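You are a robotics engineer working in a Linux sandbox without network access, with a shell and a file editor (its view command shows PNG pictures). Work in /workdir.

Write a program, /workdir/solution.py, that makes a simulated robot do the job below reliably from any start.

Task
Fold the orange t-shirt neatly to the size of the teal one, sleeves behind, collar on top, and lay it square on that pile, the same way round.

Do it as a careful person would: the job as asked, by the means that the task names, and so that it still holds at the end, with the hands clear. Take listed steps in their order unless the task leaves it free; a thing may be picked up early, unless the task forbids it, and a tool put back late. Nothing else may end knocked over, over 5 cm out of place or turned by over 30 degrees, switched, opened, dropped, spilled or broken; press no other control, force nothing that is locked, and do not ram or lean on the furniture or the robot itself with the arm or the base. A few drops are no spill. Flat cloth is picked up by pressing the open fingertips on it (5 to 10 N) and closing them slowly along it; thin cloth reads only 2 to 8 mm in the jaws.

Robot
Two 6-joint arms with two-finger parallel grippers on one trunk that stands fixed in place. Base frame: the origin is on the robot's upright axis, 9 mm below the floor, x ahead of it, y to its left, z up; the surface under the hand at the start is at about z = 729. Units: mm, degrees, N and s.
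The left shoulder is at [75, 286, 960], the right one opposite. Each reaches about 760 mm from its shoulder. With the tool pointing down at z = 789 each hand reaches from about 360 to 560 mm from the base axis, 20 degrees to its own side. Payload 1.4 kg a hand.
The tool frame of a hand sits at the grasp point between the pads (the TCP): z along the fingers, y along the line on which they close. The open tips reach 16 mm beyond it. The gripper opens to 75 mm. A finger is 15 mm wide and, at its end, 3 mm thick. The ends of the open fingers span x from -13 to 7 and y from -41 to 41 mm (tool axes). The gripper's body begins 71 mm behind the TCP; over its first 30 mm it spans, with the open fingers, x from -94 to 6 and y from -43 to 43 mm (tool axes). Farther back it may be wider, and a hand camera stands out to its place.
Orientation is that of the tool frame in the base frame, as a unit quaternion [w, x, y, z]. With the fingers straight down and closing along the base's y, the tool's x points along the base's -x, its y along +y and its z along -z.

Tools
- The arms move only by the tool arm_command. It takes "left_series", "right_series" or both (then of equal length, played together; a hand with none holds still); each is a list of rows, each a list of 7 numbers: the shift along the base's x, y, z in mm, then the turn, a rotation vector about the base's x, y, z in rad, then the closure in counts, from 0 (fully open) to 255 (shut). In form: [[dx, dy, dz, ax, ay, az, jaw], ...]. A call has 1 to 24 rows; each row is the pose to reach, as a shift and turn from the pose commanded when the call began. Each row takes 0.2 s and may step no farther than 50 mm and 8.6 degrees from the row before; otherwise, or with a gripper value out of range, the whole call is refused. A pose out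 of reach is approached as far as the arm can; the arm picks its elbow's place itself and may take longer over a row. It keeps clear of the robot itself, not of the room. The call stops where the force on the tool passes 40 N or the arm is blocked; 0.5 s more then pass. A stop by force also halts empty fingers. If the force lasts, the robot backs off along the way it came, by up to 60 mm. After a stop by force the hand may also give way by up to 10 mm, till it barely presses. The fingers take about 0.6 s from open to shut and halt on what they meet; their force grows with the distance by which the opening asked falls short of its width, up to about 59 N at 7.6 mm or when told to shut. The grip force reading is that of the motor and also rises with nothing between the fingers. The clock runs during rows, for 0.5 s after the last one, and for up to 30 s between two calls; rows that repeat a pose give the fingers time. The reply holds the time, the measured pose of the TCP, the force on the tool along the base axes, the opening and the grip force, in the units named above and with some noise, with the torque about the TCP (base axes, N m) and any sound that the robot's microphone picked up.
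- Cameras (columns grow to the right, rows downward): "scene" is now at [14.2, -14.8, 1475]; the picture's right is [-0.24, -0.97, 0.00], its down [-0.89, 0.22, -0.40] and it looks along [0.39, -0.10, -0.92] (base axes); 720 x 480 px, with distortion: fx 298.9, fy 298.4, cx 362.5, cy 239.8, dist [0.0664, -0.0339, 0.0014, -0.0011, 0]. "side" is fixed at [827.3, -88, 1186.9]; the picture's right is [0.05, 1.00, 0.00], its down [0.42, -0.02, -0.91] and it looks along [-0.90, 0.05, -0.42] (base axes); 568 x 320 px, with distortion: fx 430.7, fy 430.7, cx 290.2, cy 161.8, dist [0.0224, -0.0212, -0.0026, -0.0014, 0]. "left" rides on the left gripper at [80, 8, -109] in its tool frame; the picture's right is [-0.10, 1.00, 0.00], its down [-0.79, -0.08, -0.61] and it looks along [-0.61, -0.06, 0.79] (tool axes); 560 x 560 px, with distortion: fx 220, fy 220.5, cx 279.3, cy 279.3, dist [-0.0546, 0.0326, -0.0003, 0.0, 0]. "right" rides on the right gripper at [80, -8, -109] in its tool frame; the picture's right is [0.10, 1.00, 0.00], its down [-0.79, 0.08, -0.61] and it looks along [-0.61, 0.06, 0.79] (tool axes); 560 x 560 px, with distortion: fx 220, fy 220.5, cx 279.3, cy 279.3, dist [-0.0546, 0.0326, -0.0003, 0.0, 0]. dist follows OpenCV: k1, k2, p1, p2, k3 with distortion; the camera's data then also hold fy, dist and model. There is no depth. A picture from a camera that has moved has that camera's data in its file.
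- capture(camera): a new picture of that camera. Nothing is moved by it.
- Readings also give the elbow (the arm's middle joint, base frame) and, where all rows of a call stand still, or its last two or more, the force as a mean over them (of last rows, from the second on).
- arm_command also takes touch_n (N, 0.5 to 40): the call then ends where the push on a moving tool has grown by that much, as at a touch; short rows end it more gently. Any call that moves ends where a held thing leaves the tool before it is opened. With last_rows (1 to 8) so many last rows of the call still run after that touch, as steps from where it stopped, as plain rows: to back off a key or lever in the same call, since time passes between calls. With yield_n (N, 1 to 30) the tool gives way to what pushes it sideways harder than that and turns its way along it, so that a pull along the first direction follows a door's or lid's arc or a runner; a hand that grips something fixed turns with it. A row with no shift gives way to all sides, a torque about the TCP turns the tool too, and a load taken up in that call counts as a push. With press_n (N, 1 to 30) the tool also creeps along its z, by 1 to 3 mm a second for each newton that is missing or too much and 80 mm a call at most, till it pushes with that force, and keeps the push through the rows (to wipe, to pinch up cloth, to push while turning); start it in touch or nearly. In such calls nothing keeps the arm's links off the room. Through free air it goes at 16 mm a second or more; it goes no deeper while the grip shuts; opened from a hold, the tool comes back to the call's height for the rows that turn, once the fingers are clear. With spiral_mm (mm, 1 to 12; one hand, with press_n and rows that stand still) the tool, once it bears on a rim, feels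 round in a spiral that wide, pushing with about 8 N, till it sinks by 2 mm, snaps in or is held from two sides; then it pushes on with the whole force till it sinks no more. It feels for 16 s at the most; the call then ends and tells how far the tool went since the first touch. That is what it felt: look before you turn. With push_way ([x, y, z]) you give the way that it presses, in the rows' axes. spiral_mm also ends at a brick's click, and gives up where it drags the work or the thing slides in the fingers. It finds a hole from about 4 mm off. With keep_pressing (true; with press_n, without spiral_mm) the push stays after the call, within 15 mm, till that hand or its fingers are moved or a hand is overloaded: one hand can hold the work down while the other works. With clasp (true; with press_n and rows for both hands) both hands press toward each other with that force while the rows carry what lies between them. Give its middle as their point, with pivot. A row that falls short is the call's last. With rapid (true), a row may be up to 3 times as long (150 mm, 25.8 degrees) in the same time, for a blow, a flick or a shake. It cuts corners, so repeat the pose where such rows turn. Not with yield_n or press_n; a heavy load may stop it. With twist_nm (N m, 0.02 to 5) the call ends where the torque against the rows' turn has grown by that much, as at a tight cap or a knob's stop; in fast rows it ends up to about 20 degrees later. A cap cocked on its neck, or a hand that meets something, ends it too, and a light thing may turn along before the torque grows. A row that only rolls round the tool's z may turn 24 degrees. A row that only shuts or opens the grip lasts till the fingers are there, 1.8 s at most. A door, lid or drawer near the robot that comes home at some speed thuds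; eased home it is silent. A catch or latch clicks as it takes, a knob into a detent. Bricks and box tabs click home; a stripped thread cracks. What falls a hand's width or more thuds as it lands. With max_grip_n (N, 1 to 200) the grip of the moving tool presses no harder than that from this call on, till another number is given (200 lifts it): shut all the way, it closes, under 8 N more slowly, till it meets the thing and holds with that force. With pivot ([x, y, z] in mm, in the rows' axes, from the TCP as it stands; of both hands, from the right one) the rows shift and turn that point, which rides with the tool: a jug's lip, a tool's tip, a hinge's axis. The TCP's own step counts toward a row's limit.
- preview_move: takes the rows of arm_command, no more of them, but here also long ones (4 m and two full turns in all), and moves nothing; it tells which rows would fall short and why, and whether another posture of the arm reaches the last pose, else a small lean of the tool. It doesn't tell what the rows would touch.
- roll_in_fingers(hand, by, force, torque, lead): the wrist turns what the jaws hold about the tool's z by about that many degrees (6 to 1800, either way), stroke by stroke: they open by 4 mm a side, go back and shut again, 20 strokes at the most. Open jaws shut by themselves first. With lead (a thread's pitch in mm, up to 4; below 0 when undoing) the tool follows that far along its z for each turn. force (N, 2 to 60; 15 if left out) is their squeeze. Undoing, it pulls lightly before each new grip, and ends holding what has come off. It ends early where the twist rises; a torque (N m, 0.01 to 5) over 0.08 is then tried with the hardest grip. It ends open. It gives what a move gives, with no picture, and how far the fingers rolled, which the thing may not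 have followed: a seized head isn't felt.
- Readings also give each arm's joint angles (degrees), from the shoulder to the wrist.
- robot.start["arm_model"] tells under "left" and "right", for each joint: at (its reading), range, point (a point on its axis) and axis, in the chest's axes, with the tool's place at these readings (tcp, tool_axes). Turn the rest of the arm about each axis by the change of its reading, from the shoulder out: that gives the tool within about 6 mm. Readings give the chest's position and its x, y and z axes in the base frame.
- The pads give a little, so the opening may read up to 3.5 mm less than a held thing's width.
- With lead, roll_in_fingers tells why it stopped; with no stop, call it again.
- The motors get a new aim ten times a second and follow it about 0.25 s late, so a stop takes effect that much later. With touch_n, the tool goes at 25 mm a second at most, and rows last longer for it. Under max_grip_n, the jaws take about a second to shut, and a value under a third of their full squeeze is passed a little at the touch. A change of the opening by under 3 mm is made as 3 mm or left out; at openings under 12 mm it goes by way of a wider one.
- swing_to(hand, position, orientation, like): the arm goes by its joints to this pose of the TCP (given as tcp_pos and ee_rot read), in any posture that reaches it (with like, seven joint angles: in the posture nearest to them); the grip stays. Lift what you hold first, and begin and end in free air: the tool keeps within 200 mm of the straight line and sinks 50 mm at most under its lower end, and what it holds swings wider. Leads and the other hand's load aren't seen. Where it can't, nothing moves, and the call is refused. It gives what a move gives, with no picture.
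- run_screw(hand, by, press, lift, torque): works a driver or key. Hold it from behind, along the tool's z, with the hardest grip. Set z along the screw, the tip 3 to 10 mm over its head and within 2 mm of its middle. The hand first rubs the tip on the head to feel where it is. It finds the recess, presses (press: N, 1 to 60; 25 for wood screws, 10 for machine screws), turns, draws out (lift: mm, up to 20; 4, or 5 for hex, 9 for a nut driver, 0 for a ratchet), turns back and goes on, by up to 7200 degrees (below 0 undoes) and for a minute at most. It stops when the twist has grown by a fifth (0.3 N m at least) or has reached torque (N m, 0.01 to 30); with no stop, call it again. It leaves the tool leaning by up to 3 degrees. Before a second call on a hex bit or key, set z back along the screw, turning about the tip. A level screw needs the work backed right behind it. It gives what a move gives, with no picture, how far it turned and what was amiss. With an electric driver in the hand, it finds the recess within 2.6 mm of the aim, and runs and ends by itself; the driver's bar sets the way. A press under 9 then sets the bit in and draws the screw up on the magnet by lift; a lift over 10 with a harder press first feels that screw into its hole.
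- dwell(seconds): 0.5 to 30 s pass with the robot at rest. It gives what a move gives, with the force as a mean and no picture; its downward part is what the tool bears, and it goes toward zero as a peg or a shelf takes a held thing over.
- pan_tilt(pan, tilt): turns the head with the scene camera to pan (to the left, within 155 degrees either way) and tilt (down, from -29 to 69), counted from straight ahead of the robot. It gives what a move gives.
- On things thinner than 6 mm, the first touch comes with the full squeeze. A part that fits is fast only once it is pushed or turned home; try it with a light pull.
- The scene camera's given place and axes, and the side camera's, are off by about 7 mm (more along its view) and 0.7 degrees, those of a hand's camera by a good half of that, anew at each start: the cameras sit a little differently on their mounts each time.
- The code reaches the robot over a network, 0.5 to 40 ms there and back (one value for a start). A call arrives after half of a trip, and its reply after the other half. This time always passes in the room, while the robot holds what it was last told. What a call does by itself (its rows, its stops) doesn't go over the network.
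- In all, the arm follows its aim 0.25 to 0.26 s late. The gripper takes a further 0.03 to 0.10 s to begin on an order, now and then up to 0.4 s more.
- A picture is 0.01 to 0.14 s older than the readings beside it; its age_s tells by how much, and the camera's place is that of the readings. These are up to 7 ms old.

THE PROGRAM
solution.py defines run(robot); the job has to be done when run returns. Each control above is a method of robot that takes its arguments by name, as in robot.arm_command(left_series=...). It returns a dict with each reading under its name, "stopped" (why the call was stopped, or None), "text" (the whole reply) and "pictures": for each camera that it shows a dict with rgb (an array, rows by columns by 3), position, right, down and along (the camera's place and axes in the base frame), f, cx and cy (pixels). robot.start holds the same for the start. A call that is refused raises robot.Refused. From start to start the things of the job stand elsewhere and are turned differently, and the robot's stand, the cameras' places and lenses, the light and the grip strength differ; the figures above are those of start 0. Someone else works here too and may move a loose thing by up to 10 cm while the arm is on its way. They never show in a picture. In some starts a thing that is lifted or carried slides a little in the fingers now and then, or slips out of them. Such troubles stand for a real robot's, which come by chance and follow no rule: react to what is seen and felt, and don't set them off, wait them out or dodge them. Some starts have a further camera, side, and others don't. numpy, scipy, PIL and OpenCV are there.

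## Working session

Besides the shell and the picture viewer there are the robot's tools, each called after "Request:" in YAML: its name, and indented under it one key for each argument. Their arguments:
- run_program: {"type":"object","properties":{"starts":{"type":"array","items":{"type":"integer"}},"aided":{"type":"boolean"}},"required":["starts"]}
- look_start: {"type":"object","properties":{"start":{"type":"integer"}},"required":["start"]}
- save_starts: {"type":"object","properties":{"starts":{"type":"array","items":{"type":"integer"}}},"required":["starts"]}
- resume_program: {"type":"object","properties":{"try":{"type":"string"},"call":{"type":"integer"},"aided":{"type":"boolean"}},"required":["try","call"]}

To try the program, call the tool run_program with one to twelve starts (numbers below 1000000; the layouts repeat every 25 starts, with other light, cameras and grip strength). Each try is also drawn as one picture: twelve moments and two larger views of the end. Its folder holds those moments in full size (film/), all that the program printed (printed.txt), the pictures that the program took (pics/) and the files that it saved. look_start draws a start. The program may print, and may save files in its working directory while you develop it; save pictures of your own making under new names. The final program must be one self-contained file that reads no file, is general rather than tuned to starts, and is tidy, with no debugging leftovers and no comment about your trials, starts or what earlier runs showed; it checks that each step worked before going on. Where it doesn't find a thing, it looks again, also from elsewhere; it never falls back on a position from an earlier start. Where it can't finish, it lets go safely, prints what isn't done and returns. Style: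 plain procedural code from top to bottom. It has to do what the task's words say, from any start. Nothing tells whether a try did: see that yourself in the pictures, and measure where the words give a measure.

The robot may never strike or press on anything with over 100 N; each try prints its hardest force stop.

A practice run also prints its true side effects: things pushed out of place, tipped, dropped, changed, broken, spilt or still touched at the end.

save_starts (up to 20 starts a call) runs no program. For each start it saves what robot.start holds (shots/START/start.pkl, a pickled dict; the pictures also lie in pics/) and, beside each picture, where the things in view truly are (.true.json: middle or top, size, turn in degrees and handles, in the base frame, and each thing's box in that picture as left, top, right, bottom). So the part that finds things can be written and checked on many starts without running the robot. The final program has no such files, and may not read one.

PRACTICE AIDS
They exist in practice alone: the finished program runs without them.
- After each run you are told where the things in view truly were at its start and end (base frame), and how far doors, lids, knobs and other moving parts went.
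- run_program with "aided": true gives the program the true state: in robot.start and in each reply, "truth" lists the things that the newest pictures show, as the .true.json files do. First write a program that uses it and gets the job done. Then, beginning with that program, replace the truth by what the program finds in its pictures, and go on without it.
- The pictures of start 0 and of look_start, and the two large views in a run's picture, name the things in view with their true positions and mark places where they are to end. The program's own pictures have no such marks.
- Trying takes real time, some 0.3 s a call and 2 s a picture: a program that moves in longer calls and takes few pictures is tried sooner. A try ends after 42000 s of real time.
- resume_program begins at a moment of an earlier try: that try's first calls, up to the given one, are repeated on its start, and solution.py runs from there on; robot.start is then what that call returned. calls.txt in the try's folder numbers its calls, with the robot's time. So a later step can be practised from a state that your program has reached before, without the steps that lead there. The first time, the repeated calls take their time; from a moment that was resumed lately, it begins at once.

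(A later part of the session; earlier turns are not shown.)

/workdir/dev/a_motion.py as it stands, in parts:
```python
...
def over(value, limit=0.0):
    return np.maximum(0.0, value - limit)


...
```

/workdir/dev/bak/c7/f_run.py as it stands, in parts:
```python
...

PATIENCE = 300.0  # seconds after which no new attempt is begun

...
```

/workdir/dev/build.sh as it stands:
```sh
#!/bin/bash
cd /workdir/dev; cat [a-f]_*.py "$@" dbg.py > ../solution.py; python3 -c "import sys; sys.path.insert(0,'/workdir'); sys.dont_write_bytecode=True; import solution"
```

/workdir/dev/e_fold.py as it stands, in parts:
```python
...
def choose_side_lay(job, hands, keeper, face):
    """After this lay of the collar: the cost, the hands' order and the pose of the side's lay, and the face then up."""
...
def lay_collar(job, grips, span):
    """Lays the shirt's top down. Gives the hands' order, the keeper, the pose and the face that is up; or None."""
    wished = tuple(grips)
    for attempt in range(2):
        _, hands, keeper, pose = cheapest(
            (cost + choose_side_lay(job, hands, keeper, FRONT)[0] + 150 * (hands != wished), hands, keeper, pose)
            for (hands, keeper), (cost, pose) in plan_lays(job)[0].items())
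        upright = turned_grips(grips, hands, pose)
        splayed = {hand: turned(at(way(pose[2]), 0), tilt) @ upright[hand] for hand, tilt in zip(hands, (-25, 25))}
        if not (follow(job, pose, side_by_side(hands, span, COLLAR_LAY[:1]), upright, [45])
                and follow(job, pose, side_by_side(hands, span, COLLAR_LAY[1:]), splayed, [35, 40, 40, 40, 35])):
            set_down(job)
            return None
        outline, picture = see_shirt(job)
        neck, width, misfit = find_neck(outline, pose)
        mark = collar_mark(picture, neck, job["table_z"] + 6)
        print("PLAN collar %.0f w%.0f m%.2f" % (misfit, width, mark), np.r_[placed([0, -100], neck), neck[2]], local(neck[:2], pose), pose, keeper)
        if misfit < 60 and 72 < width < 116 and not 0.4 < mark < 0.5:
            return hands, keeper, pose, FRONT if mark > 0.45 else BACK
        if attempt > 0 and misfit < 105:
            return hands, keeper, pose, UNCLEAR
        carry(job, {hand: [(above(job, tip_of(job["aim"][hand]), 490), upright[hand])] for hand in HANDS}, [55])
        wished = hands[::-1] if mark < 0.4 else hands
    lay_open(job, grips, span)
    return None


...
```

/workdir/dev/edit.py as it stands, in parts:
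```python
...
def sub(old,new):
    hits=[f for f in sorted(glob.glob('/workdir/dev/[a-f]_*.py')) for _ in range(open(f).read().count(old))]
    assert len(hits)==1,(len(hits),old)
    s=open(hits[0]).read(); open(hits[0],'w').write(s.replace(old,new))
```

```bash
cd /workdir/dev; cat f_run.py; cat x_res.py; cat dbg.py; cat f2.sh; cat edit.py
```

```text
# ---------------------------------------------------------------- stacking
# The folded shirt keeps its shape when it is drawn by one side, near the fold, along the line from its middle.

FOLDED_SIZE = np.array([187.0, 217.0])
BESIDE_PILE = 228.0
# Where along its side it is pinched, how far ahead of the pile it starts, and a penalty for the creases that leaves.
DRAWS = [(-58, 165, 0), (-45, 130, 60), (-25, 95, 170), (0, 40, 300), (25, -20, 400)]
DRAW_ROUTE = [(0.03, 50), (0.14, 100), (0.35, 112), (0.6, 106), (0.85, 84), (1, 64)]  # share of the way, height
ON_PILE = PILE_HEIGHT + 10
FOLDED_MARK = (0, -25)  # where the folded shirt is pressed to slide it
PATS = [(-45, -80), (-15, -80), (15, -80), (45, -80)]


def measure_folded(job, collar, height):
    """The pose and size of the folded shirt whose collar points about this way, and how far anything sticks out."""
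    outline, picture = see_shirt(job, height)
    edge = outline[~behind_shelf(picture, outline, job["table_z"] + height)][::3]
    shape = (FOLDED_SHAPE - FOLDED_SHAPE.min(0)) / np.ptp(FOLDED_SHAPE, axis=0) - 0.5

    def misses(guess):
        return np.r_[distance_to(local(edge, guess), shape * guess[3:]), 20 * over(abs(guess[2] - collar), 35),
                     (guess[3:] - FOLDED_SIZE) / 12]

    fits = [least_squares(misses, np.r_[outline.mean(0), collar + turn, FOLDED_SIZE], loss="soft_l1", f_scale=3, max_nfev=40)
            for turn in (-25, 0, 25)]
    best = min(fits, key=lambda fit: fit.cost).x
    return best[:3], best[3:], outside_box(outline, best, best[3:]).max()


def pose_miss(pose, goal):
    return np.r_[local(pose[:2], goal), wrap(pose[2] - goal[2])]


def slide_folded(job, start, goal):
    """Slides the folded shirt round the pile toward the goal, as far as one hand can. Gives its heading."""
    poses = np.array([between(start, goal, share) for share in np.linspace(0, 1, 13)])
    first, last = (local(pose[:2], job["pile"])[::-1] for pose in (start, goal))
    radii = np.linspace(np.linalg.norm(first), np.linalg.norm(last), len(poses))
    points = radii[:, None] * way(np.linspace(heading(first), heading(last), len(poses)))[:, ::-1]
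    outward = points - np.clip(points, -PILE_SIZE / 2, PILE_SIZE / 2)
    points += over(130, np.linalg.norm(outward, axis=-1, keepdims=True)) * unit(outward)
    poses[1:, :2] = placed(points[1:], job["pile"])
    _, hand, count = cheapest((pressing_rots(job, hand, FOLDED_MARK, poses[:count])[0] - 12 * count, hand, count)
                              for hand in HANDS for count in (13, 9, 5))
    slide(job, {hand: FOLDED_MARK}, poses[:count])
    return poses[count - 1, 2]


def draw_grip(job, hand, point, folded):
    """The cost and the orientation of a pinch at this point of the folded shirt's side, the outer finger lower."""
    side, start, end = -np.sign(point[0]), placed(point, folded), placed(point, job["pile"])
    cost = pressing_cost(job, hand, start) + abs(wrap(2 * (GRIP_YAWS - folded[2] + side * 15))) / 2
    for share, height in DRAW_ROUTE[-2:]:
        place = start + share * (end - start)
        cost += np.minimum(strain(job, hand, above(job, place, height), GRIP_ROTS), 150 + reach_cost(hand, place, height)) / 2
    return (cost.min() + 5 * over(215, end[0]),
            turned(at(way(folded[2] - side * 15), 0), side * 10) @ GRIP_ROTS[cost.argmin()])


def plan_draw(job):
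    """The pose from which the folded shirt is best drawn onto the pile; the hand, the side and the pinch's v."""
    pile, choices = job["pile"], []
    roomy_side = np.sign(local(job["table"][:2], pile)[0])
    for (v, ahead, penalty), hand, side in itertools.product(DRAWS, HANDS, (1, -1)):
        start = np.r_[placed([side * BESIDE_PILE, ahead], pile), pile[2]]
        overhang = over(outside_box(placed(FOLDED_SHAPE, start), job["table"], TABLE_SIZE).max() + 10)
        cost = (draw_grip(job, hand, (side * (18 - PILE_SIZE[0] / 2), v), start)[0] + 8 * overhang
                + min(pressing_cost(job, slider, placed(FOLDED_MARK, start)).min() for slider in HANDS) / 2)
        choices.append((cost + penalty + 100 * (side != roomy_side), start, (hand, side, v)))
    print("PLAN draw", [(int(c), d) for c, _, d in sorted(choices, key=lambda c: c[0])[:3]])
    return cheapest(choices)[1:]


def draw_onto_pile(job, folded, size, hand, side, v):
    """Pinches the side next to the pile through all layers and draws the shirt up on top. False if the pinch missed."""
    pile, point, misses = job["pile"], np.array([side * (18 - size[0] / 2), v]), job["misses"]
    place, rot = placed(point, folded), draw_grip(job, hand, point, folded)[1]
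    if not pinch(job, {hand: (place, rot)}, 60 if misses else 56):
        return False
    if job["reply"][hand + "_grip_width"] < 5.5 and misses < 2:
        job["misses"] = misses + 1
        let_go(job, [hand], 56)
        return False
    start, end, rots = local(place, pile), point + [side * 5, 0], {hand: turned(UP, pile[2] - folded[2]) @ rot}
    sag = 0.06 * over(np.linalg.norm(place - BASE[hand][:2]), 450)
    route = [(*(start + share * (end - start)), height + sag * (share < 1)) for share, height in DRAW_ROUTE]
    if follow(job, pile, {hand: route}, rots, [9] * len(route)):
        short = end - local(tip_of(measured(job, hand))[:2], pile)
        print("PLAN short", short)
        follow(job, pile, {hand: [(*(end + short * over(1 - 6 / np.linalg.norm(short))), ON_PILE)]}, rots, [9])
    let_go(job, [hand], 50)
    return True


def pat_down(job):
    """Presses the fold flat with the open fingertips, where a hand can get at it."""
    pile = job["pile"]
    askew = abs(wrap(2 * (GRIP_YAWS - pile[2]))) / 2
    choices = []
    for hand in HANDS:
        places = [place for place in placed(PATS, pile) if (pressing_cost(job, hand, place) + askew).min() < 60 and place[0] > 215]
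        cost = sum(pressing_cost(job, hand, place) - 200 for place in places) + 4 * askew
        choices.append((cost.min(), hand, places, GRIP_ROTS[cost.argmin()]))
    _, hand, places, rot = cheapest(choices)
    if places:
        if hover(job, {hand: (places[0], rot)}, 75):
            carry(job, {hand: [(above(job, place, height), rot) for place in places for height in (100, 60, 40, 40, 100)]},
                  [40, 20, 8, 8, 25] * len(places))
        let_go(job, [hand], 75)


def lay_on_pile(job, collar):
    """Brings the folded shirt beside the pile and from there on top of it. False if it isn't neat enough for that."""
    for attempt in range(10):
        folded, size, jut = measure_folded(job, collar, 12)
        start, draw = plan_draw(job)
        print("PLAN packet %.0f %.0f %.0f" % (*size, jut), folded, pose_miss(folded, start), draw)
        if np.any(abs(size - PILE_SIZE) > 32) or jut > 20:
            break
        if np.any(abs(pose_miss(folded, start)) > [25, 25, 5]) and attempt < 5:
            collar = slide_folded(job, folded, start)
        elif draw_onto_pile(job, folded, size, *draw):
            pat_down(job)
            return True
    return False


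def lies_neatly(job):
    """Whether the shirt lies square on the pile, the size of the others, with nothing sticking out."""
    folded, size, jut = measure_folded(job, job["pile"][2], ON_PILE)
    miss, excess = abs(pose_miss(folded, job["pile"])), abs(size - PILE_SIZE)
    print("PLAN top %.0f %.0f %.0f" % (*size, jut), job["pile"], pose_miss(folded, job["pile"]))
    return max(*(miss[:2] + excess / 2), *excess) < 25 and miss[2] < 8 and jut < 15


def take_off_pile(job):
    """Puts the shirt, which lies badly on the pile, back on the table."""
    for _ in range(4):
        if not shut_hands(job):
            draw_nearer(job, see_shirt(job, ON_PILE)[0])


# ---------------------------------------------------------------- the job

PATIENCE = 240.0  # seconds after which no new attempt is begun


def fold_and_stack(job):
    """One attempt, from the shirt as it lies. Gives what is still not done, or None."""
    hold = take_by_hem(job)
    collar_lay = hold and lay_collar(job, *hold)
    side_lay = collar_lay and fold_first_side(job, hold[0], *collar_lay)
    if not side_lay:
        return "the t-shirt is not folded"
    hands, side, pose = side_lay
    collar = fold_second_side(job, hands, side, pose)
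    if collar is None:
        return "the t-shirt's sides are not folded"
    collar = fold_in_half(job, collar, hands[::-side])
    if collar is None:
        return "the t-shirt is not folded in half"
    if not lay_on_pile(job, collar):
        return "the t-shirt is not on the pile"
    if lies_neatly(job):
        return None
    if job["reply"]["clock"] < PATIENCE:
        take_off_pile(job)
    return "the t-shirt does not lie neatly on the pile"


def run(robot):
    job = {"robot": robot, "reply": robot.start, "adrift": set(), "camera_fix": np.zeros(6), "head": None,
           "table_z": 729.0, "pile": None, "down": None, "keepers": [], "plans": None, "misses": 0}
    job["aim"] = {hand: (*measured(job, hand), 75) for hand in HANDS}
    try:
        park(job)
        survey(job)
        undone = fold_and_stack(job)
        while undone and job["reply"]["clock"] < PATIENCE:
            undone = fold_and_stack(job)
    except (LookupError, robot.Refused) as trouble:
        undone = f"the t-shirt is not on the pile ({trouble})"
        if shut_hands(job):
            set_down(job)
    if shut_hands(job):
        let_go(job, shut_hands(job))
    print(f"Not done: {undone}." if undone else "The t-shirt lies folded on the pile.")

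def resume(robot):
    job = {"robot": robot, "reply": robot.start, "adrift": set(HANDS), "head": (0,60), "keepers": [], "misses": 0, "plans": None, "down": None}
    job.update({k:np.array(v) if isinstance(v,list) else v for k,v in SAVED.items()})
    job["aim"] = {hand: (*measured(job, hand), 0 if robot.start[hand+'_grip_width']<15 else 32) for hand in HANDS}
    print('None', job["table_z"], job["pile"], job["table"], job["camera_fix"])
    return job

def snap(job,*cams):
    for c in cams:
        try: job['robot'].capture(camera=c)
        except job['robot'].Refused: pass

def closeup(job,pose,name,hand='right',height=PILE_HEIGHT+15):
    target=above(job,pose[:2],height); best=[]
    for up,off in itertools.product((290,250,220),(0,40,80)):
        eye=target+up*UP+at(off*unit(np.array([430,BASE[hand][1]])-pose[:2]),0)
        pos=eye-GRIP_ROTS@np.array([80,SIDE[hand]*8,-109.])
        c=strain(job,hand,pos+GRIP_ROTS@TIP,GRIP_ROTS)+abs(GRIP_LEANS+25)+abs(250-up)/6+off/3+.1*abs(wrap(GRIP_YAWS-heading(pose[:2]-BASE[hand][:2])))+5*over(GRIP_LEANS,-5)
        best.append((c.min(),pos[c.argmin()],GRIP_ROTS[c.argmin()]))
    best=cheapest(best)
    travel(job,{hand:(best[1],best[2],75)}); snap(job,hand); print('CLOSE',name,pose,height); park(job)
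    print('TRUTH',{k:{a:b for a,b in t.items() if a not in('name','box')} for k,t in job['robot'].truth.items() if 'shirt' in k})

def seq(job,*n,cams=('scene',)):
    for c in cams: snap(job,c); print('SEQ',*n)


import time as _time
class _Spy:
    def __init__(s,r): s.r=r; s.start=r.start; s.Refused=r.Refused; s.truth={t['name']:t for t in r.start.get('truth') or []}; s.n=0
    def __getattr__(s,name):
        def call(**k):
            t=_time.time(); s.n+=1; r=getattr(s.r,name)(**k)
            for x in r.get('truth') or []:
                o=s.truth.get(x['name']); s.truth[x['name']]=x
                if o and 'folded' in x['name'] and np.linalg.norm(np.subtract(o['centre'],x['centre']))>3: print('PILE MOVED',x['name'],o['centre'],x['centre'],o['yaw'],x['yaw'])
            if name=='capture':
                o=s.truth.get('orange t-shirt'); print('#%d capture'%s.n,k['camera'],(o['own_corners'],o['neck'],o['lies_open'],o['top_z']) if o else '')
            elif 'left_tcp_pos' in r:
                hs=[h for h in HANDS if h+'_series' in k or k.get('hand')==h]
                extra=[l[:230] for l in r['text'].split('\n') if not l.startswith(('left_','right_','chest','head','clock','left joints','right joints','stops so far'))]
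                print('#%d t%.1f %s n%d'%(s.n,r['clock'],name[:5],len(k.get(hs[0]+'_series',[])) if hs else 0),*['| %s %s F%s w%.1f'%(h[0],np.round(r[h+'_tcp_pos']).astype(int),np.round(r[h+'_wrist_force']).astype(int),r[h+'_grip_width']) for h in hs],*(['!!']+extra if extra else []))
            return r
        return call
def _wrap(name,show):
    f=globals()[name]
    def g(*a,**k):
        if show is None: print('>>',name)
        r=f(*a,**k)
        if show: print('<<',name,show(a,r))
        return r
    globals()[name]=g
for _n in ['take_off_pile','draw_nearer','set_down','lay_open','lay_side','fold_first_side','fold_second_side','fold_in_half','slide','draw_onto_pile','pat_down']:
    if _n in globals(): _wrap(_n,None)
_wrap('pinch',lambda a,r:' '.join(['%s %s yaw%.0f lean%.0f'%(h[0],p.round(),heading(R[:,1])-90,np.degrees(np.arcsin(-R[2,0]))) for h,(p,R) in a[1].items()]+[str(r)]))
_wrap('lift_taut',lambda a,r:r and round(r))
_wrap('lower_grips',lambda a,r:'HEM' if r[1] else 'low%d'%len(r[0]) if r[0] else 'None'); _wrap('corner_grips',lambda a,r:bool(r)); _wrap('fold_and_stack',lambda a,r:r)
_wrap('survey',lambda a,r:'\nSURVEY %s %s %s %s'%tuple(a[0][k] for k in('table_z','pile','table','camera_fix')))
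_wrap('lay_collar',lambda a,r:r)
_wrap('lies_neatly',lambda a,r:(closeup(a[0],a[0]['pile'],'T','left' if a[0]['pile'][1]>0 else 'right'),r)[1])
_run=run
def run(robot):
    import sys, traceback
    np.set_printoptions(precision=2,suppress=True,linewidth=200)
    out=sys.stdout; sys.stdout=open('log.txt','w',buffering=1)
    try: _run(_Spy(robot))
    except Exception:
        traceback.print_exc(file=sys.stdout); print(traceback.format_exc()[-200:],file=out)
    finally: sys.stdout.close(); sys.stdout=out
#!/bin/bash
cd /workdir/dev; export OMP_NUM_THREADS=1; python3 fake2.py "$1[::2]" > /tmp/fa.txt 2>&1 & python3 fake2.py "$1[1::2]" > /tmp/fb.txt 2>&1; wait; if grep -q Traceback /tmp/fa.txt; then tail -8 /tmp/fa.txt; else cat /tmp/fa.txt /tmp/fb.txt | sed 's/, /,/g' | sort -n; fi
import re,glob
def replace_def(name,new):
    """replace a top-level function in whichever part holds it"""
    for f in sorted(glob.glob('/workdir/dev/[a-f]_*.py')):
        s=open(f).read(); m=re.search(r'^def %s\(.*?(?=^\S|\Z)'%name,s,re.S|re.M)
        if m:
            new=new.strip('\n'); tail='\n\n\n' if m.end()<len(s) else '\n'
            open(f,'w').write(s[:m.start()]+(new+tail if new else '')+s[m.end():]); return
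    raise KeyError(name)
def sub(old,new):
    hits=[f for f in sorted(glob.glob('/workdir/dev/[a-f]_*.py')) for _ in range(open(f).read().count(old))]
    assert len(hits)==1,(len(hits),old)
    s=open(hits[0]).read(); open(hits[0],'w').write(s.replace(old,new))
```

```bash
cd /workdir/dev; cat t6.py; ./build.sh x_res.py; time python3 t6.py | cut -c1-220
```

```text
from S import *
L=pickle.load(open('layouts.pkl','rb'))
for j in runs('052'):
    if j['n'] in(308,315): L[j['n']]={k:j[k] for k in('pile','table','table_z')}
    if j['n']==310: L[10]={k:j[k] for k in('pile','table','table_z')}
for j in runs('045_start112'): L[112]={k:j[k] for k in('pile','table','table_z')}
pickle.dump(L,open('layouts.pkl','wb'))
for n in sorted(L):
    a,b=plan_lays(dict(L[n],plans=None)); print('%3d'%n,*['| '+'ta'[h!=HANDS]+' '+' '.join('%s %4.0f %4.0f'%(k[0],a[h,k][0],b[h,k][0]) for k in HANDS) for h in(HANDS,HANDS[::-1])])
  0 | t l   43    9 r   43    9 | a l  156    0 r  156    0
  1 | t l   43   64 r   43  161 | a l  161    5 r  156    0
  2 | t l  401  251 r   73  491 | a l  383   33 r  202   38
  3 | t l   43    9 r   43    9 | a l  156    3 r  156    0
  4 | t l   43  111 r   43   69 | a l  175    3 r  178    0
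  5 | t l   43   37 r   43   15 | a l  156    5 r  156    0
  6 | t l  219  501 r   56  735 | a l  297   79 r  211  130
  7 | t l   78   14 r   43   26 | a l  170    5 r  156    3
  8 | t l   43   29 r   43   39 | a l  156    0 r  170    5
  9 | t l  170  611 r   52  469 | a l  251   51 r  217   16
 10 | t l   90  497 r  338  287 | a l  207   43 r  356   24
 11 | t l   58  609 r  170  674 | a l  211  106 r  266   72
 12 | t l  598  402 r  537  151 | a l  721   55 r  352   25
 13 | t l   43   88 r   43   62 | a l  156    0 r  156    5
 14 | t l   43    9 r   43    9 | a l  156    0 r  156    0
 15 | t l   43    9 r   43   26 | a l  156    0 r  156    0
 16 | t l  498  144 r  446   63 | a l  426  158 r  253   81
 17 | t l  285  840 r  136  791 | a l  348  213 r  297   70
 18 | t l  215   22 r   50   26 | a l  206    5 r  157    5
 19 | t l  964  358 r  527  288 | a l  816  411 r  407  366
 20 | t l  604  237 r  543  135 | a l  512  595 r  349  505
 21 | t l  626  175 r  187   39 | a l  539   12 r  203    7
 22 | t l   43    9 r   43    9 | a l  156    0 r  156    0
 23 | t l   43  101 r   43   92 | a l  178    3 r  178    3
 24 | t l   43   88 r   43  110 | a l  156    0 r  170    5
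112 | t l  327  878 r  900  649 | a l  385  227 r  802  140
308 | t l   43    9 r   43    9 | a l  156    3 r  156    0
315 | t l   50  313 r  136  194 | a l  157   12 r  222   16
real	1m2.684s
user	1m1.206s
sys	0m0.070s
```

```bash
cd /workdir/dev; python3 - <<'E'
from edit import *
sub("""            (cost + choose_side_lay(job, hands, keeper, FRONT)[0] + 150 * (hands != wished), hands, keeper, pose)
""","""            (cost + 2 * over(cost, 250) + choose_side_lay(job, hands, keeper, FRONT)[0] + 150 * (hands != wished),
             hands, keeper, pose)
""")
sub("PATIENCE = 240.0","PATIENCE = 300.0")
E
mkdir -p bak/c8; cp [a-f]_*.py bak/c8; ./build.sh x_res.py; python3 smoke.py | tail -5
```

```text
[ 573.8 -359.3  130. ]
| trail c[12, 712] r59 j4 t[10, 10] | low c[9] r121 j4 t[0] ['left'] [None, 'left']
{'left': array([346.8, 136.2]), 'right': array([ 346.8, -136.2])}
(('left', 'right'), 'left', array([560., -20.,   0.]), 1)
ok
```

Request:
run_program:
  starts: [352,356,359,360,361,362,363,366,367,369,370,374]
  aided: true

```text
start 352: the program ran to its end; ended at 303 s after 150 calls; force stops 0; side effects: none; picture: runs/054_start352/film.png
truly, at the start (base frame, mm): orange t-shirt middle [523.0, 119.0, 746.0], its own corners (two of the hem, then the upper outer ends) [[490.0, 136.0, 718.0], [515.0, 96.0, 718.0], [512.0, 28.0, 718.0], [569.0, 202.0, 718.0]], the middle of its top edge [585.0, 99.0, 718.0], 21% lying open; folded teal t-shirt middle [357.0, -204.0, 748.0], turned -132.0 degrees; folded blue t-shirt middle [355.0, -203.0, 726.0], turned -135.0 degrees
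truly, at the end (base frame, mm): orange t-shirt middle [337.0, -199.0, 771.0], its own corners (two of the hem, then the upper outer ends) [[402.0, -252.0, 770.0], [382.0, -268.0, 768.0], [342.0, -182.0, 769.0], [332.0, -224.0, 777.0]], the middle of its top edge [417.0, -276.0, 760.0], 25% lying open; folded teal t-shirt middle [357.0, -204.0, 748.0], turned -132.0 degrees

start 356: the program ran to its end; ended at 508 s after 272 calls; force stops 0; side effects: none; picture: runs/054_start356/film.png
truly, at the start (base frame, mm): orange t-shirt middle [559.0, 140.0, 743.0], its own corners (two of the hem, then the upper outer ends) [[527.0, 158.0, 714.0], [551.0, 117.0, 714.0], [547.0, 50.0, 714.0], [606.0, 223.0, 714.0]], the middle of its top edge [621.0, 119.0, 714.0], 21% lying open; folded teal t-shirt middle [366.0, -252.0, 744.0], turned -120.0 degrees; folded blue t-shirt middle [371.0, -245.0, 723.0], turned -123.0 degrees
truly, at the end (base frame, mm): orange t-shirt middle [348.0, -255.0, 767.0], its own corners (two of the hem, then the upper outer ends) [[399.0, -283.0, 760.0], [394.0, -327.0, 765.0], [392.0, -239.0, 766.0], [338.0, -286.0, 772.0]], the middle of its top edge [463.0, -300.0, 756.0], 28% lying open; folded teal t-shirt middle [365.0, -252.0, 744.0], turned -120.0 degrees; folded blue t-shirt middle [371.0, -245.0, 723.0], turned -123.0 degrees

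start 359: the program ran to its end; ended at 334 s after 180 calls; force stops 0; side effects: none; picture: runs/054_start359/film.png
truly, at the start (base frame, mm): orange t-shirt middle [504.0, 80.0, 758.0], its own corners (two of the hem, then the upper outer ends) [[478.0, 107.0, 730.0], [489.0, 61.0, 730.0], [466.0, -3.0, 729.0], [573.0, 145.0, 729.0]], the middle of its top edge [556.0, 42.0, 729.0], 21% lying open; folded teal t-shirt middle [261.0, -183.0, 759.0], turned -136.0 degrees; folded blue t-shirt middle [262.0, -180.0, 738.0], turned -138.0 degrees
truly, at the end (base frame, mm): orange t-shirt middle [543.0, -26.0, 737.0], its own corners (two of the hem, then the upper outer ends) [[623.0, 121.0, 730.0], [589.0, 203.0, 730.0], [324.0, -6.0, 735.0], [533.0, -108.0, 729.0]], the middle of its top edge [481.0, -160.0, 730.0], 61% lying open; folded teal t-shirt middle [261.0, -181.0, 759.0], turned -136.0 degrees; folded blue t-shirt middle [261.0, -178.0, 738.0], turned -138.0 degrees

start 360: the program ran to its end; ended at 303 s after 152 calls; force stops 0; side effects: none; picture: runs/054_start360/film.png
truly, at the start (base frame, mm): orange t-shirt middle [382.0, -192.0, 746.0], its own corners (two of the hem, then the upper outer ends) [[352.0, -171.0, 718.0], [371.0, -214.0, 718.0], [360.0, -281.0, 717.0], [439.0, -115.0, 717.0]], the middle of its top edge [441.0, -220.0, 718.0], 21% lying open; folded teal t-shirt middle [335.0, -465.0, 747.0], turned -145.0 degrees; folded blue t-shirt middle [335.0, -463.0, 726.0], turned -148.0 degrees
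truly, at the end (base frame, mm): orange t-shirt middle [325.0, -449.0, 771.0], its own corners (two of the hem, then the upper outer ends) [[380.0, -515.0, 768.0], [360.0, -520.0, 766.0], [376.0, -441.0, 778.0], [324.0, -424.0, 766.0]], the middle of its top edge [410.0, -530.0, 759.0], 25% lying open; folded teal t-shirt middle [335.0, -465.0, 747.0], turned -145.0 degrees; folded blue t-shirt middle [335.0, -463.0, 726.0], turned -148.0 degrees

start 361: the program ran to its end; ended at 447 s after 227 calls; force stops 0; side effects: none; picture: runs/054_start361/film.png
truly, at the start (base frame, mm): orange t-shirt middle [538.0, -15.0, 740.0], its own corners (two of the hem, then the upper outer ends) [[517.0, 14.0, 712.0], [521.0, -33.0, 712.0], [489.0, -93.0, 711.0], [617.0, 39.0, 711.0]], the middle of its top edge [585.0, -61.0, 712.0], 21% lying open; folded teal t-shirt middle [304.0, -325.0, 742.0], turned -107.0 degrees; folded blue t-shirt middle [303.0, -322.0, 720.0], turned -109.0 degrees
truly, at the end (base frame, mm): orange t-shirt middle [291.0, -319.0, 763.0], its own corners (two of the hem, then the upper outer ends) [[365.0, -311.0, 762.0], [345.0, -316.0, 757.0], [340.0, -293.0, 771.0], [325.0, -389.0, 761.0]], the middle of its top edge [414.0, -340.0, 754.0], 29% lying open; folded teal t-shirt middle [304.0, -325.0, 742.0], turned -107.0 degrees; folded blue t-shirt middle [303.0, -322.0, 720.0], turned -109.0 degrees

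start 362: the program ran to its end; ended at 403 s after 209 calls; force stops 0; side effects: none; picture: runs/054_start362/film.png
truly, at the start (base frame, mm): orange t-shirt middle [381.0, 243.0, 751.0], its own corners (two of the hem, then the upper outer ends) [[348.0, 226.0, 723.0], [395.0, 223.0, 723.0], [449.0, 182.0, 722.0], [339.0, 329.0, 722.0]], the middle of its top edge [433.0, 282.0, 723.0], 20% lying open; folded teal t-shirt middle [473.0, -75.0, 752.0], turned -112.0 degrees; folded blue t-shirt middle [472.0, -69.0, 731.0], turned -115.0 degrees
truly, at the end (base frame, mm): orange t-shirt middle [336.0, 315.0, 729.0], its own corners (two of the hem, then the upper outer ends) [[352.0, 86.0, 741.0], [313.0, 112.0, 727.0], [381.0, 396.0, 728.0], [283.0, 415.0, 738.0]], the middle of its top edge [357.0, 514.0, 723.0], 49% lying open

start 363: the program ran to its end; ended at 311 s after 158 calls; force stops 0; side effects: none; picture: runs/054_start363/film.png
truly, at the start (base frame, mm): orange t-shirt middle [502.0, 3.0, 753.0], its own corners (two of the hem, then the upper outer ends) [[478.0, 32.0, 725.0], [486.0, -15.0, 725.0], [458.0, -77.0, 724.0], [576.0, 63.0, 724.0]], the middle of its top edge [552.0, -39.0, 725.0], 21% lying open; folded teal t-shirt middle [207.0, -337.0, 754.0], turned -104.0 degrees; folded blue t-shirt middle [203.0, -335.0, 733.0], turned -106.0 degrees
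truly, at the end (base frame, mm): orange t-shirt middle [422.0, -198.0, 735.0], its own corners (two of the hem, then the upper outer ends) [[274.0, -101.0, 724.0], [447.0, -64.0, 726.0], [508.0, -231.0, 733.0], [465.0, -41.0, 732.0]], the middle of its top edge [561.0, -241.0, 728.0], 41% lying open; folded blue t-shirt middle [186.0, -288.0, 733.0], turned -102.0 degrees; folded teal t-shirt middle [182.0, -262.0, 754.0], turned -98.0 degrees

start 366: the program ran to its end; ended at 324 s after 189 calls; force stops 0; side effects: none; picture: runs/054_start366/film.png
truly, at the start (base frame, mm): orange t-shirt middle [381.0, 139.0, 741.0], its own corners (two of the hem, then the upper outer ends) [[349.0, 122.0, 713.0], [396.0, 119.0, 713.0], [451.0, 79.0, 712.0], [338.0, 224.0, 712.0]], the middle of its top edge [433.0, 179.0, 713.0], 21% lying open
truly, at the end (base frame, mm): orange t-shirt middle [489.0, 229.0, 717.0], its own corners (two of the hem, then the upper outer ends) [[447.0, 167.0, 713.0], [514.0, -4.0, 738.0], [285.0, 128.0, 713.0], [610.0, 455.0, 725.0]], the middle of its top edge [375.0, 366.0, 713.0], 69% lying open

start 367: the program ran to its end; ended at 323 s after 178 calls; force stops 0; side effects: none; picture: runs/054_start367/film.png
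truly, at the start (base frame, mm): orange t-shirt middle [731.0, 33.0, 759.0], its own corners (two of the hem, then the upper outer ends) [[700.0, 53.0, 731.0], [721.0, 11.0, 731.0], [712.0, -56.0, 730.0], [784.0, 112.0, 730.0]], the middle of its top edge [791.0, 8.0, 731.0], 21% lying open; folded teal t-shirt middle [454.0, -206.0, 760.0], turned -160.0 degrees; folded blue t-shirt middle [459.0, -199.0, 739.0], turned -163.0 degrees
truly, at the end (base frame, mm): orange t-shirt middle [536.0, -197.0, 751.0], its own corners (two of the hem, then the upper outer ends) [[295.0, -160.0, 743.0], [438.0, -405.0, 742.0], [727.0, -328.0, 760.0], [470.0, 30.0, 748.0]], the middle of its top edge [555.0, -195.0, 756.0], 63% lying open

start 369: the program ran to its end; ended at 323 s after 182 calls; force stops 0; side effects: none; picture: runs/054_start369/film.png
truly, at the start (base frame, mm): orange t-shirt middle [437.0, 367.0, 754.0], its own corners (two of the hem, then the upper outer ends) [[419.0, 335.0, 725.0], [460.0, 359.0, 725.0], [527.0, 356.0, 725.0], [354.0, 415.0, 725.0]], the middle of its top edge [458.0, 429.0, 725.0], 21% lying open
truly, at the end (base frame, mm): orange t-shirt middle [496.0, 316.0, 734.0], its own corners (two of the hem, then the upper outer ends) [[314.0, 209.0, 736.0], [566.0, 75.0, 727.0], [355.0, 328.0, 728.0], [544.0, 342.0, 725.0]], the middle of its top edge [524.0, 520.0, 726.0], 52% lying open

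start 370: the program ran to its end; ended at 316 s after 203 calls; force stops 0; side effects: none; picture: runs/054_start370/film.png
truly, at the start (base frame, mm): orange t-shirt middle [311.0, 167.0, 747.0], its own corners (two of the hem, then the upper outer ends) [[299.0, 132.0, 718.0], [335.0, 162.0, 718.0], [403.0, 169.0, 718.0], [222.0, 201.0, 718.0]], the middle of its top edge [322.0, 231.0, 718.0], 21% lying open; folded teal t-shirt middle [661.0, 78.0, 748.0], turned -55.0 degrees; folded blue t-shirt middle [657.0, 78.0, 727.0], turned -58.0 degrees
truly, at the end (base frame, mm): orange t-shirt middle [324.0, 273.0, 726.0], its own corners (two of the hem, then the upper outer ends) [[328.0, 259.0, 718.0], [203.0, 115.0, 728.0], [352.0, 74.0, 729.0], [432.0, 508.0, 732.0]], the middle of its top edge [481.0, 288.0, 724.0], 55% lying open

start 374: the program ran to its end; ended at 340 s after 174 calls; force stops 0; side effects: none; picture: runs/054_start374/film.png
truly, at the start (base frame, mm): orange t-shirt middle [428.0, -93.0, 749.0], its own corners (two of the hem, then the upper outer ends) [[402.0, -67.0, 720.0], [413.0, -113.0, 720.0], [390.0, -176.0, 720.0], [497.0, -28.0, 720.0]], the middle of its top edge [480.0, -131.0, 720.0], 21% lying open; folded teal t-shirt middle [262.0, -382.0, 750.0], turned -126.0 degrees; folded blue t-shirt middle [266.0, -377.0, 729.0], turned -129.0 degrees
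truly, at the end (base frame, mm): orange t-shirt middle [253.0, -375.0, 767.0], its own corners (two of the hem, then the upper outer ends) [[316.0, -422.0, 768.0], [282.0, -487.0, 727.0], [283.0, -346.0, 776.0], [230.0, -416.0, 773.0]], the middle of its top edge [329.0, -444.0, 744.0], 24% lying open; folded teal t-shirt middle [263.0, -311.0, 750.0], turned -132.0 degrees; folded blue t-shirt middle [264.0, -336.0, 729.0], turned -131.0 degrees
```

```bash
cd /workdir/dev; python3 sum.py 054 | cut -c1-900; cat sum.py; cat pl.py
```

```text
352 t302.6 sp 369 HEM 279 (29 w95 m0.73) S1@66 side side S2@96 H4@108 sl sl T@129 NEAT
356 t507.9 sp 403 low1 375 low1 373 sp 364 low1 373 low1 317 low1 438 HEM 252 low2 408 HEM 271 (33 w102 m0.77) S1@188 side side S2@218 H4@230 sl sl T@251 NEAT
359 t334.0 sp 405 HEM 273 (20 w99 m0.76) S1@67 side side S2@97 H4@109 sl sl T@131 UNNEAT take_off_pile draw_nearer BAD:pile sp 297 Not done: the t-shirt is not folded.
360 t303.4 sp 369 HEM 262 (17 w100 m0.79) S1@67 side side S2@97 H4@109 sl sl T@131 NEAT
361 t446.9 sp 375 HEM 234 low2 270 HEM 244 draw_nearer low1 470 low1 442 HEM 276 (20 w103 m0.78) S1@143 side side S2@173 H4@185 sl sl T@206 NEAT
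362 t401.3 sp 412 HEM 276 (57 w78 m0.21) S1@67 side !reach82 sp 468 !reach100 low1 469 !reach112 set_down low1 454 !reach130 HEM 297 (34 w82 m0.28) S1@143 side side side !reach184 S2@186 H4@198 sl !body201 BAD:half Not done: the t-shirt is not folded in half.
363 t310.9 sp 369 HEM 276 (26 w97 m0.78) S1@63 side S2@80 H4@92 sl miss sl T@122 PM128:75 UNNEAT take_off_pile draw_nearer BAD:pile low1 275 Not done: the t-shirt is not folded.
366 t324.4 sp 400 HEM 285 (53 w83 m0.21) S1@68 side !reach79 set_down low1 379 low1 485 !reach114 low1 !reach119 miss low1 471 HEM 289 (64 w74 m0.30) (46 w90 m0.28) S1@151 side !reach166 sp 486 !reach184 Not done: the t-shirt is not folded.
367 t323.4 draw_nearer low1 406 sp 471 sp 426 sp PM91:8 460 !reach105 PM105:8 draw_nearer PM112:7 low1 370 draw_nearer low1 497 low1 444 sp 422 Not done: the t-shirt is not folded.
369 t323.3 draw_nearer low1 282 low1 307 low1 468 low1 455 HEM 291 (24 w106 m0.64) S1@113 side PM125:10 sp 409 sp 349 low1 463 Not done: the t-shirt is not folded.
370 t315.7 sp 410 low1 350 low1 368 sp 392 low1 379 low1 391 low2 422 sp 426 sp 424 low1 451 Not done: the t-shirt is not folded.
374 t339.6 sp 374 HEM 241 HEM 287 (147 w106 m0.21) (131 w100 m0.21) HEM 259 (23 w92 m0.73) S1@102 side S2@119 H4@131 sl sl T@154 PM160:71 NEAT
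"""sum.py RUN: one compact line of events per start"""
import sys,glob,re
for d in sorted(glob.glob(f'/workdir/runs/{sys.argv[1]}*'),key=lambda d:int(d.split('start')[1])):
    out=[]; t=''; n=''
    for l in open(d+'/log.txt'):
        l=l.rstrip(); m=re.match(r'#(\d+) t([\d.]+)',l)
        if m: n,t=m.groups()
        if l.startswith('>> '):
            a={'spread_by_corners':'spread','take_by_hem':'HEM','lay_open':'','fold_first_side':'S1@'+n,'fold_second_side':'S2@'+n,'fold_in_half':'H4@'+n,'slide':'sl','lay_side':'side','pat_down':'','draw_onto_pile':'T@'+n}.get(l[3:],l[3:])
            if a: out.append(a)
        elif l.startswith('<< pinch') and l.endswith('False'): out.append('miss')
        elif l.startswith('<< lower_grips') and 'None' not in l: out.append(l.split()[-1])
        elif l=='<< corner_grips True': out.append('sp')
        elif l.startswith('<< lies_neatly'): out.append('NEAT' if 'True' in l else 'UNNEAT')
        elif l.startswith('<< fold_and_stack') and not l.endswith(('is not folded','None')): out.append('BAD:'+l.split()[-1])
        elif l.startswith('<< lift_taut'): out.append(l.split()[-1])
        elif l.startswith('PLAN collar'): out.append('('+l[12:l.index('[')].strip()+')')
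        elif l.startswith('PILE MOVED folded teal'): v=[float(x) for x in re.findall(r'-?\d+\.?\d*',l)]; out.append('PM%s:%.0f'%(n,((v[0]-v[3])**2+(v[1]-v[4])**2)**.5))
        elif l.startswith(('BAD','OK','Not done')): out.append(l[:60])
        elif 'Error' in l or 'Refused' in l: out.append(l[:80])
        elif '!!' in l: out.append('!'+('lean' if 'leant' in l else 'body' if "robot's body" in l else 'reach' if 'out of reach' in l else l[l.index('!!')+3:][:30])+n)
    print(d.split('start')[1],'t'+t,*out)
"""pl.py RUN names cols [starts] [size]: plan views of the PLAN/CLOSE/end pictures with these names"""
from S import *
names=sys.argv[2].split(','); cols=int(sys.argv[3]); N=int(sys.argv[5]) if len(sys.argv)>5 else 1500//cols; ims=[]
for r in sys.argv[1].split(','):
  for j in runs(r):
    if len(sys.argv)>4 and sys.argv[4] and j['n'] not in eval(sys.argv[4]): continue
    for c in j['caps']:
        for l in c['lines']:
            w=l.split()
            if len(w)>2 and w[0] in('PLAN','CLOSE','STEP') and w[1] in names:
                v=nums(l); H=150 if w[0]!='PLAN' or w[1] in('packet','top') else 250; z=v[3] if w[0]=='CLOSE' else 56 if w[1] in('end','top') else 10
                im=plan(pic(j,c),v[:3],(H,H),2*H/N,j['table_z']+z)[:N,:N].copy(); q=lambda v:tuple((N/2+np.array(v)*N/2/H).astype(int).tolist())
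                if H==150: cv2.rectangle(im,q((-92,-111)),q((92,111)),(0,0,255))
                if w[1] in('collar','neck'): cv2.circle(im,q((0,-100)),2,(0,0,255))
                ims.append(label(im,'%d '%j['n']+l[len(w[0])+1:l.index('[')].replace('collar ','')))
save('m.png',montage(ims[:48],cols))
```

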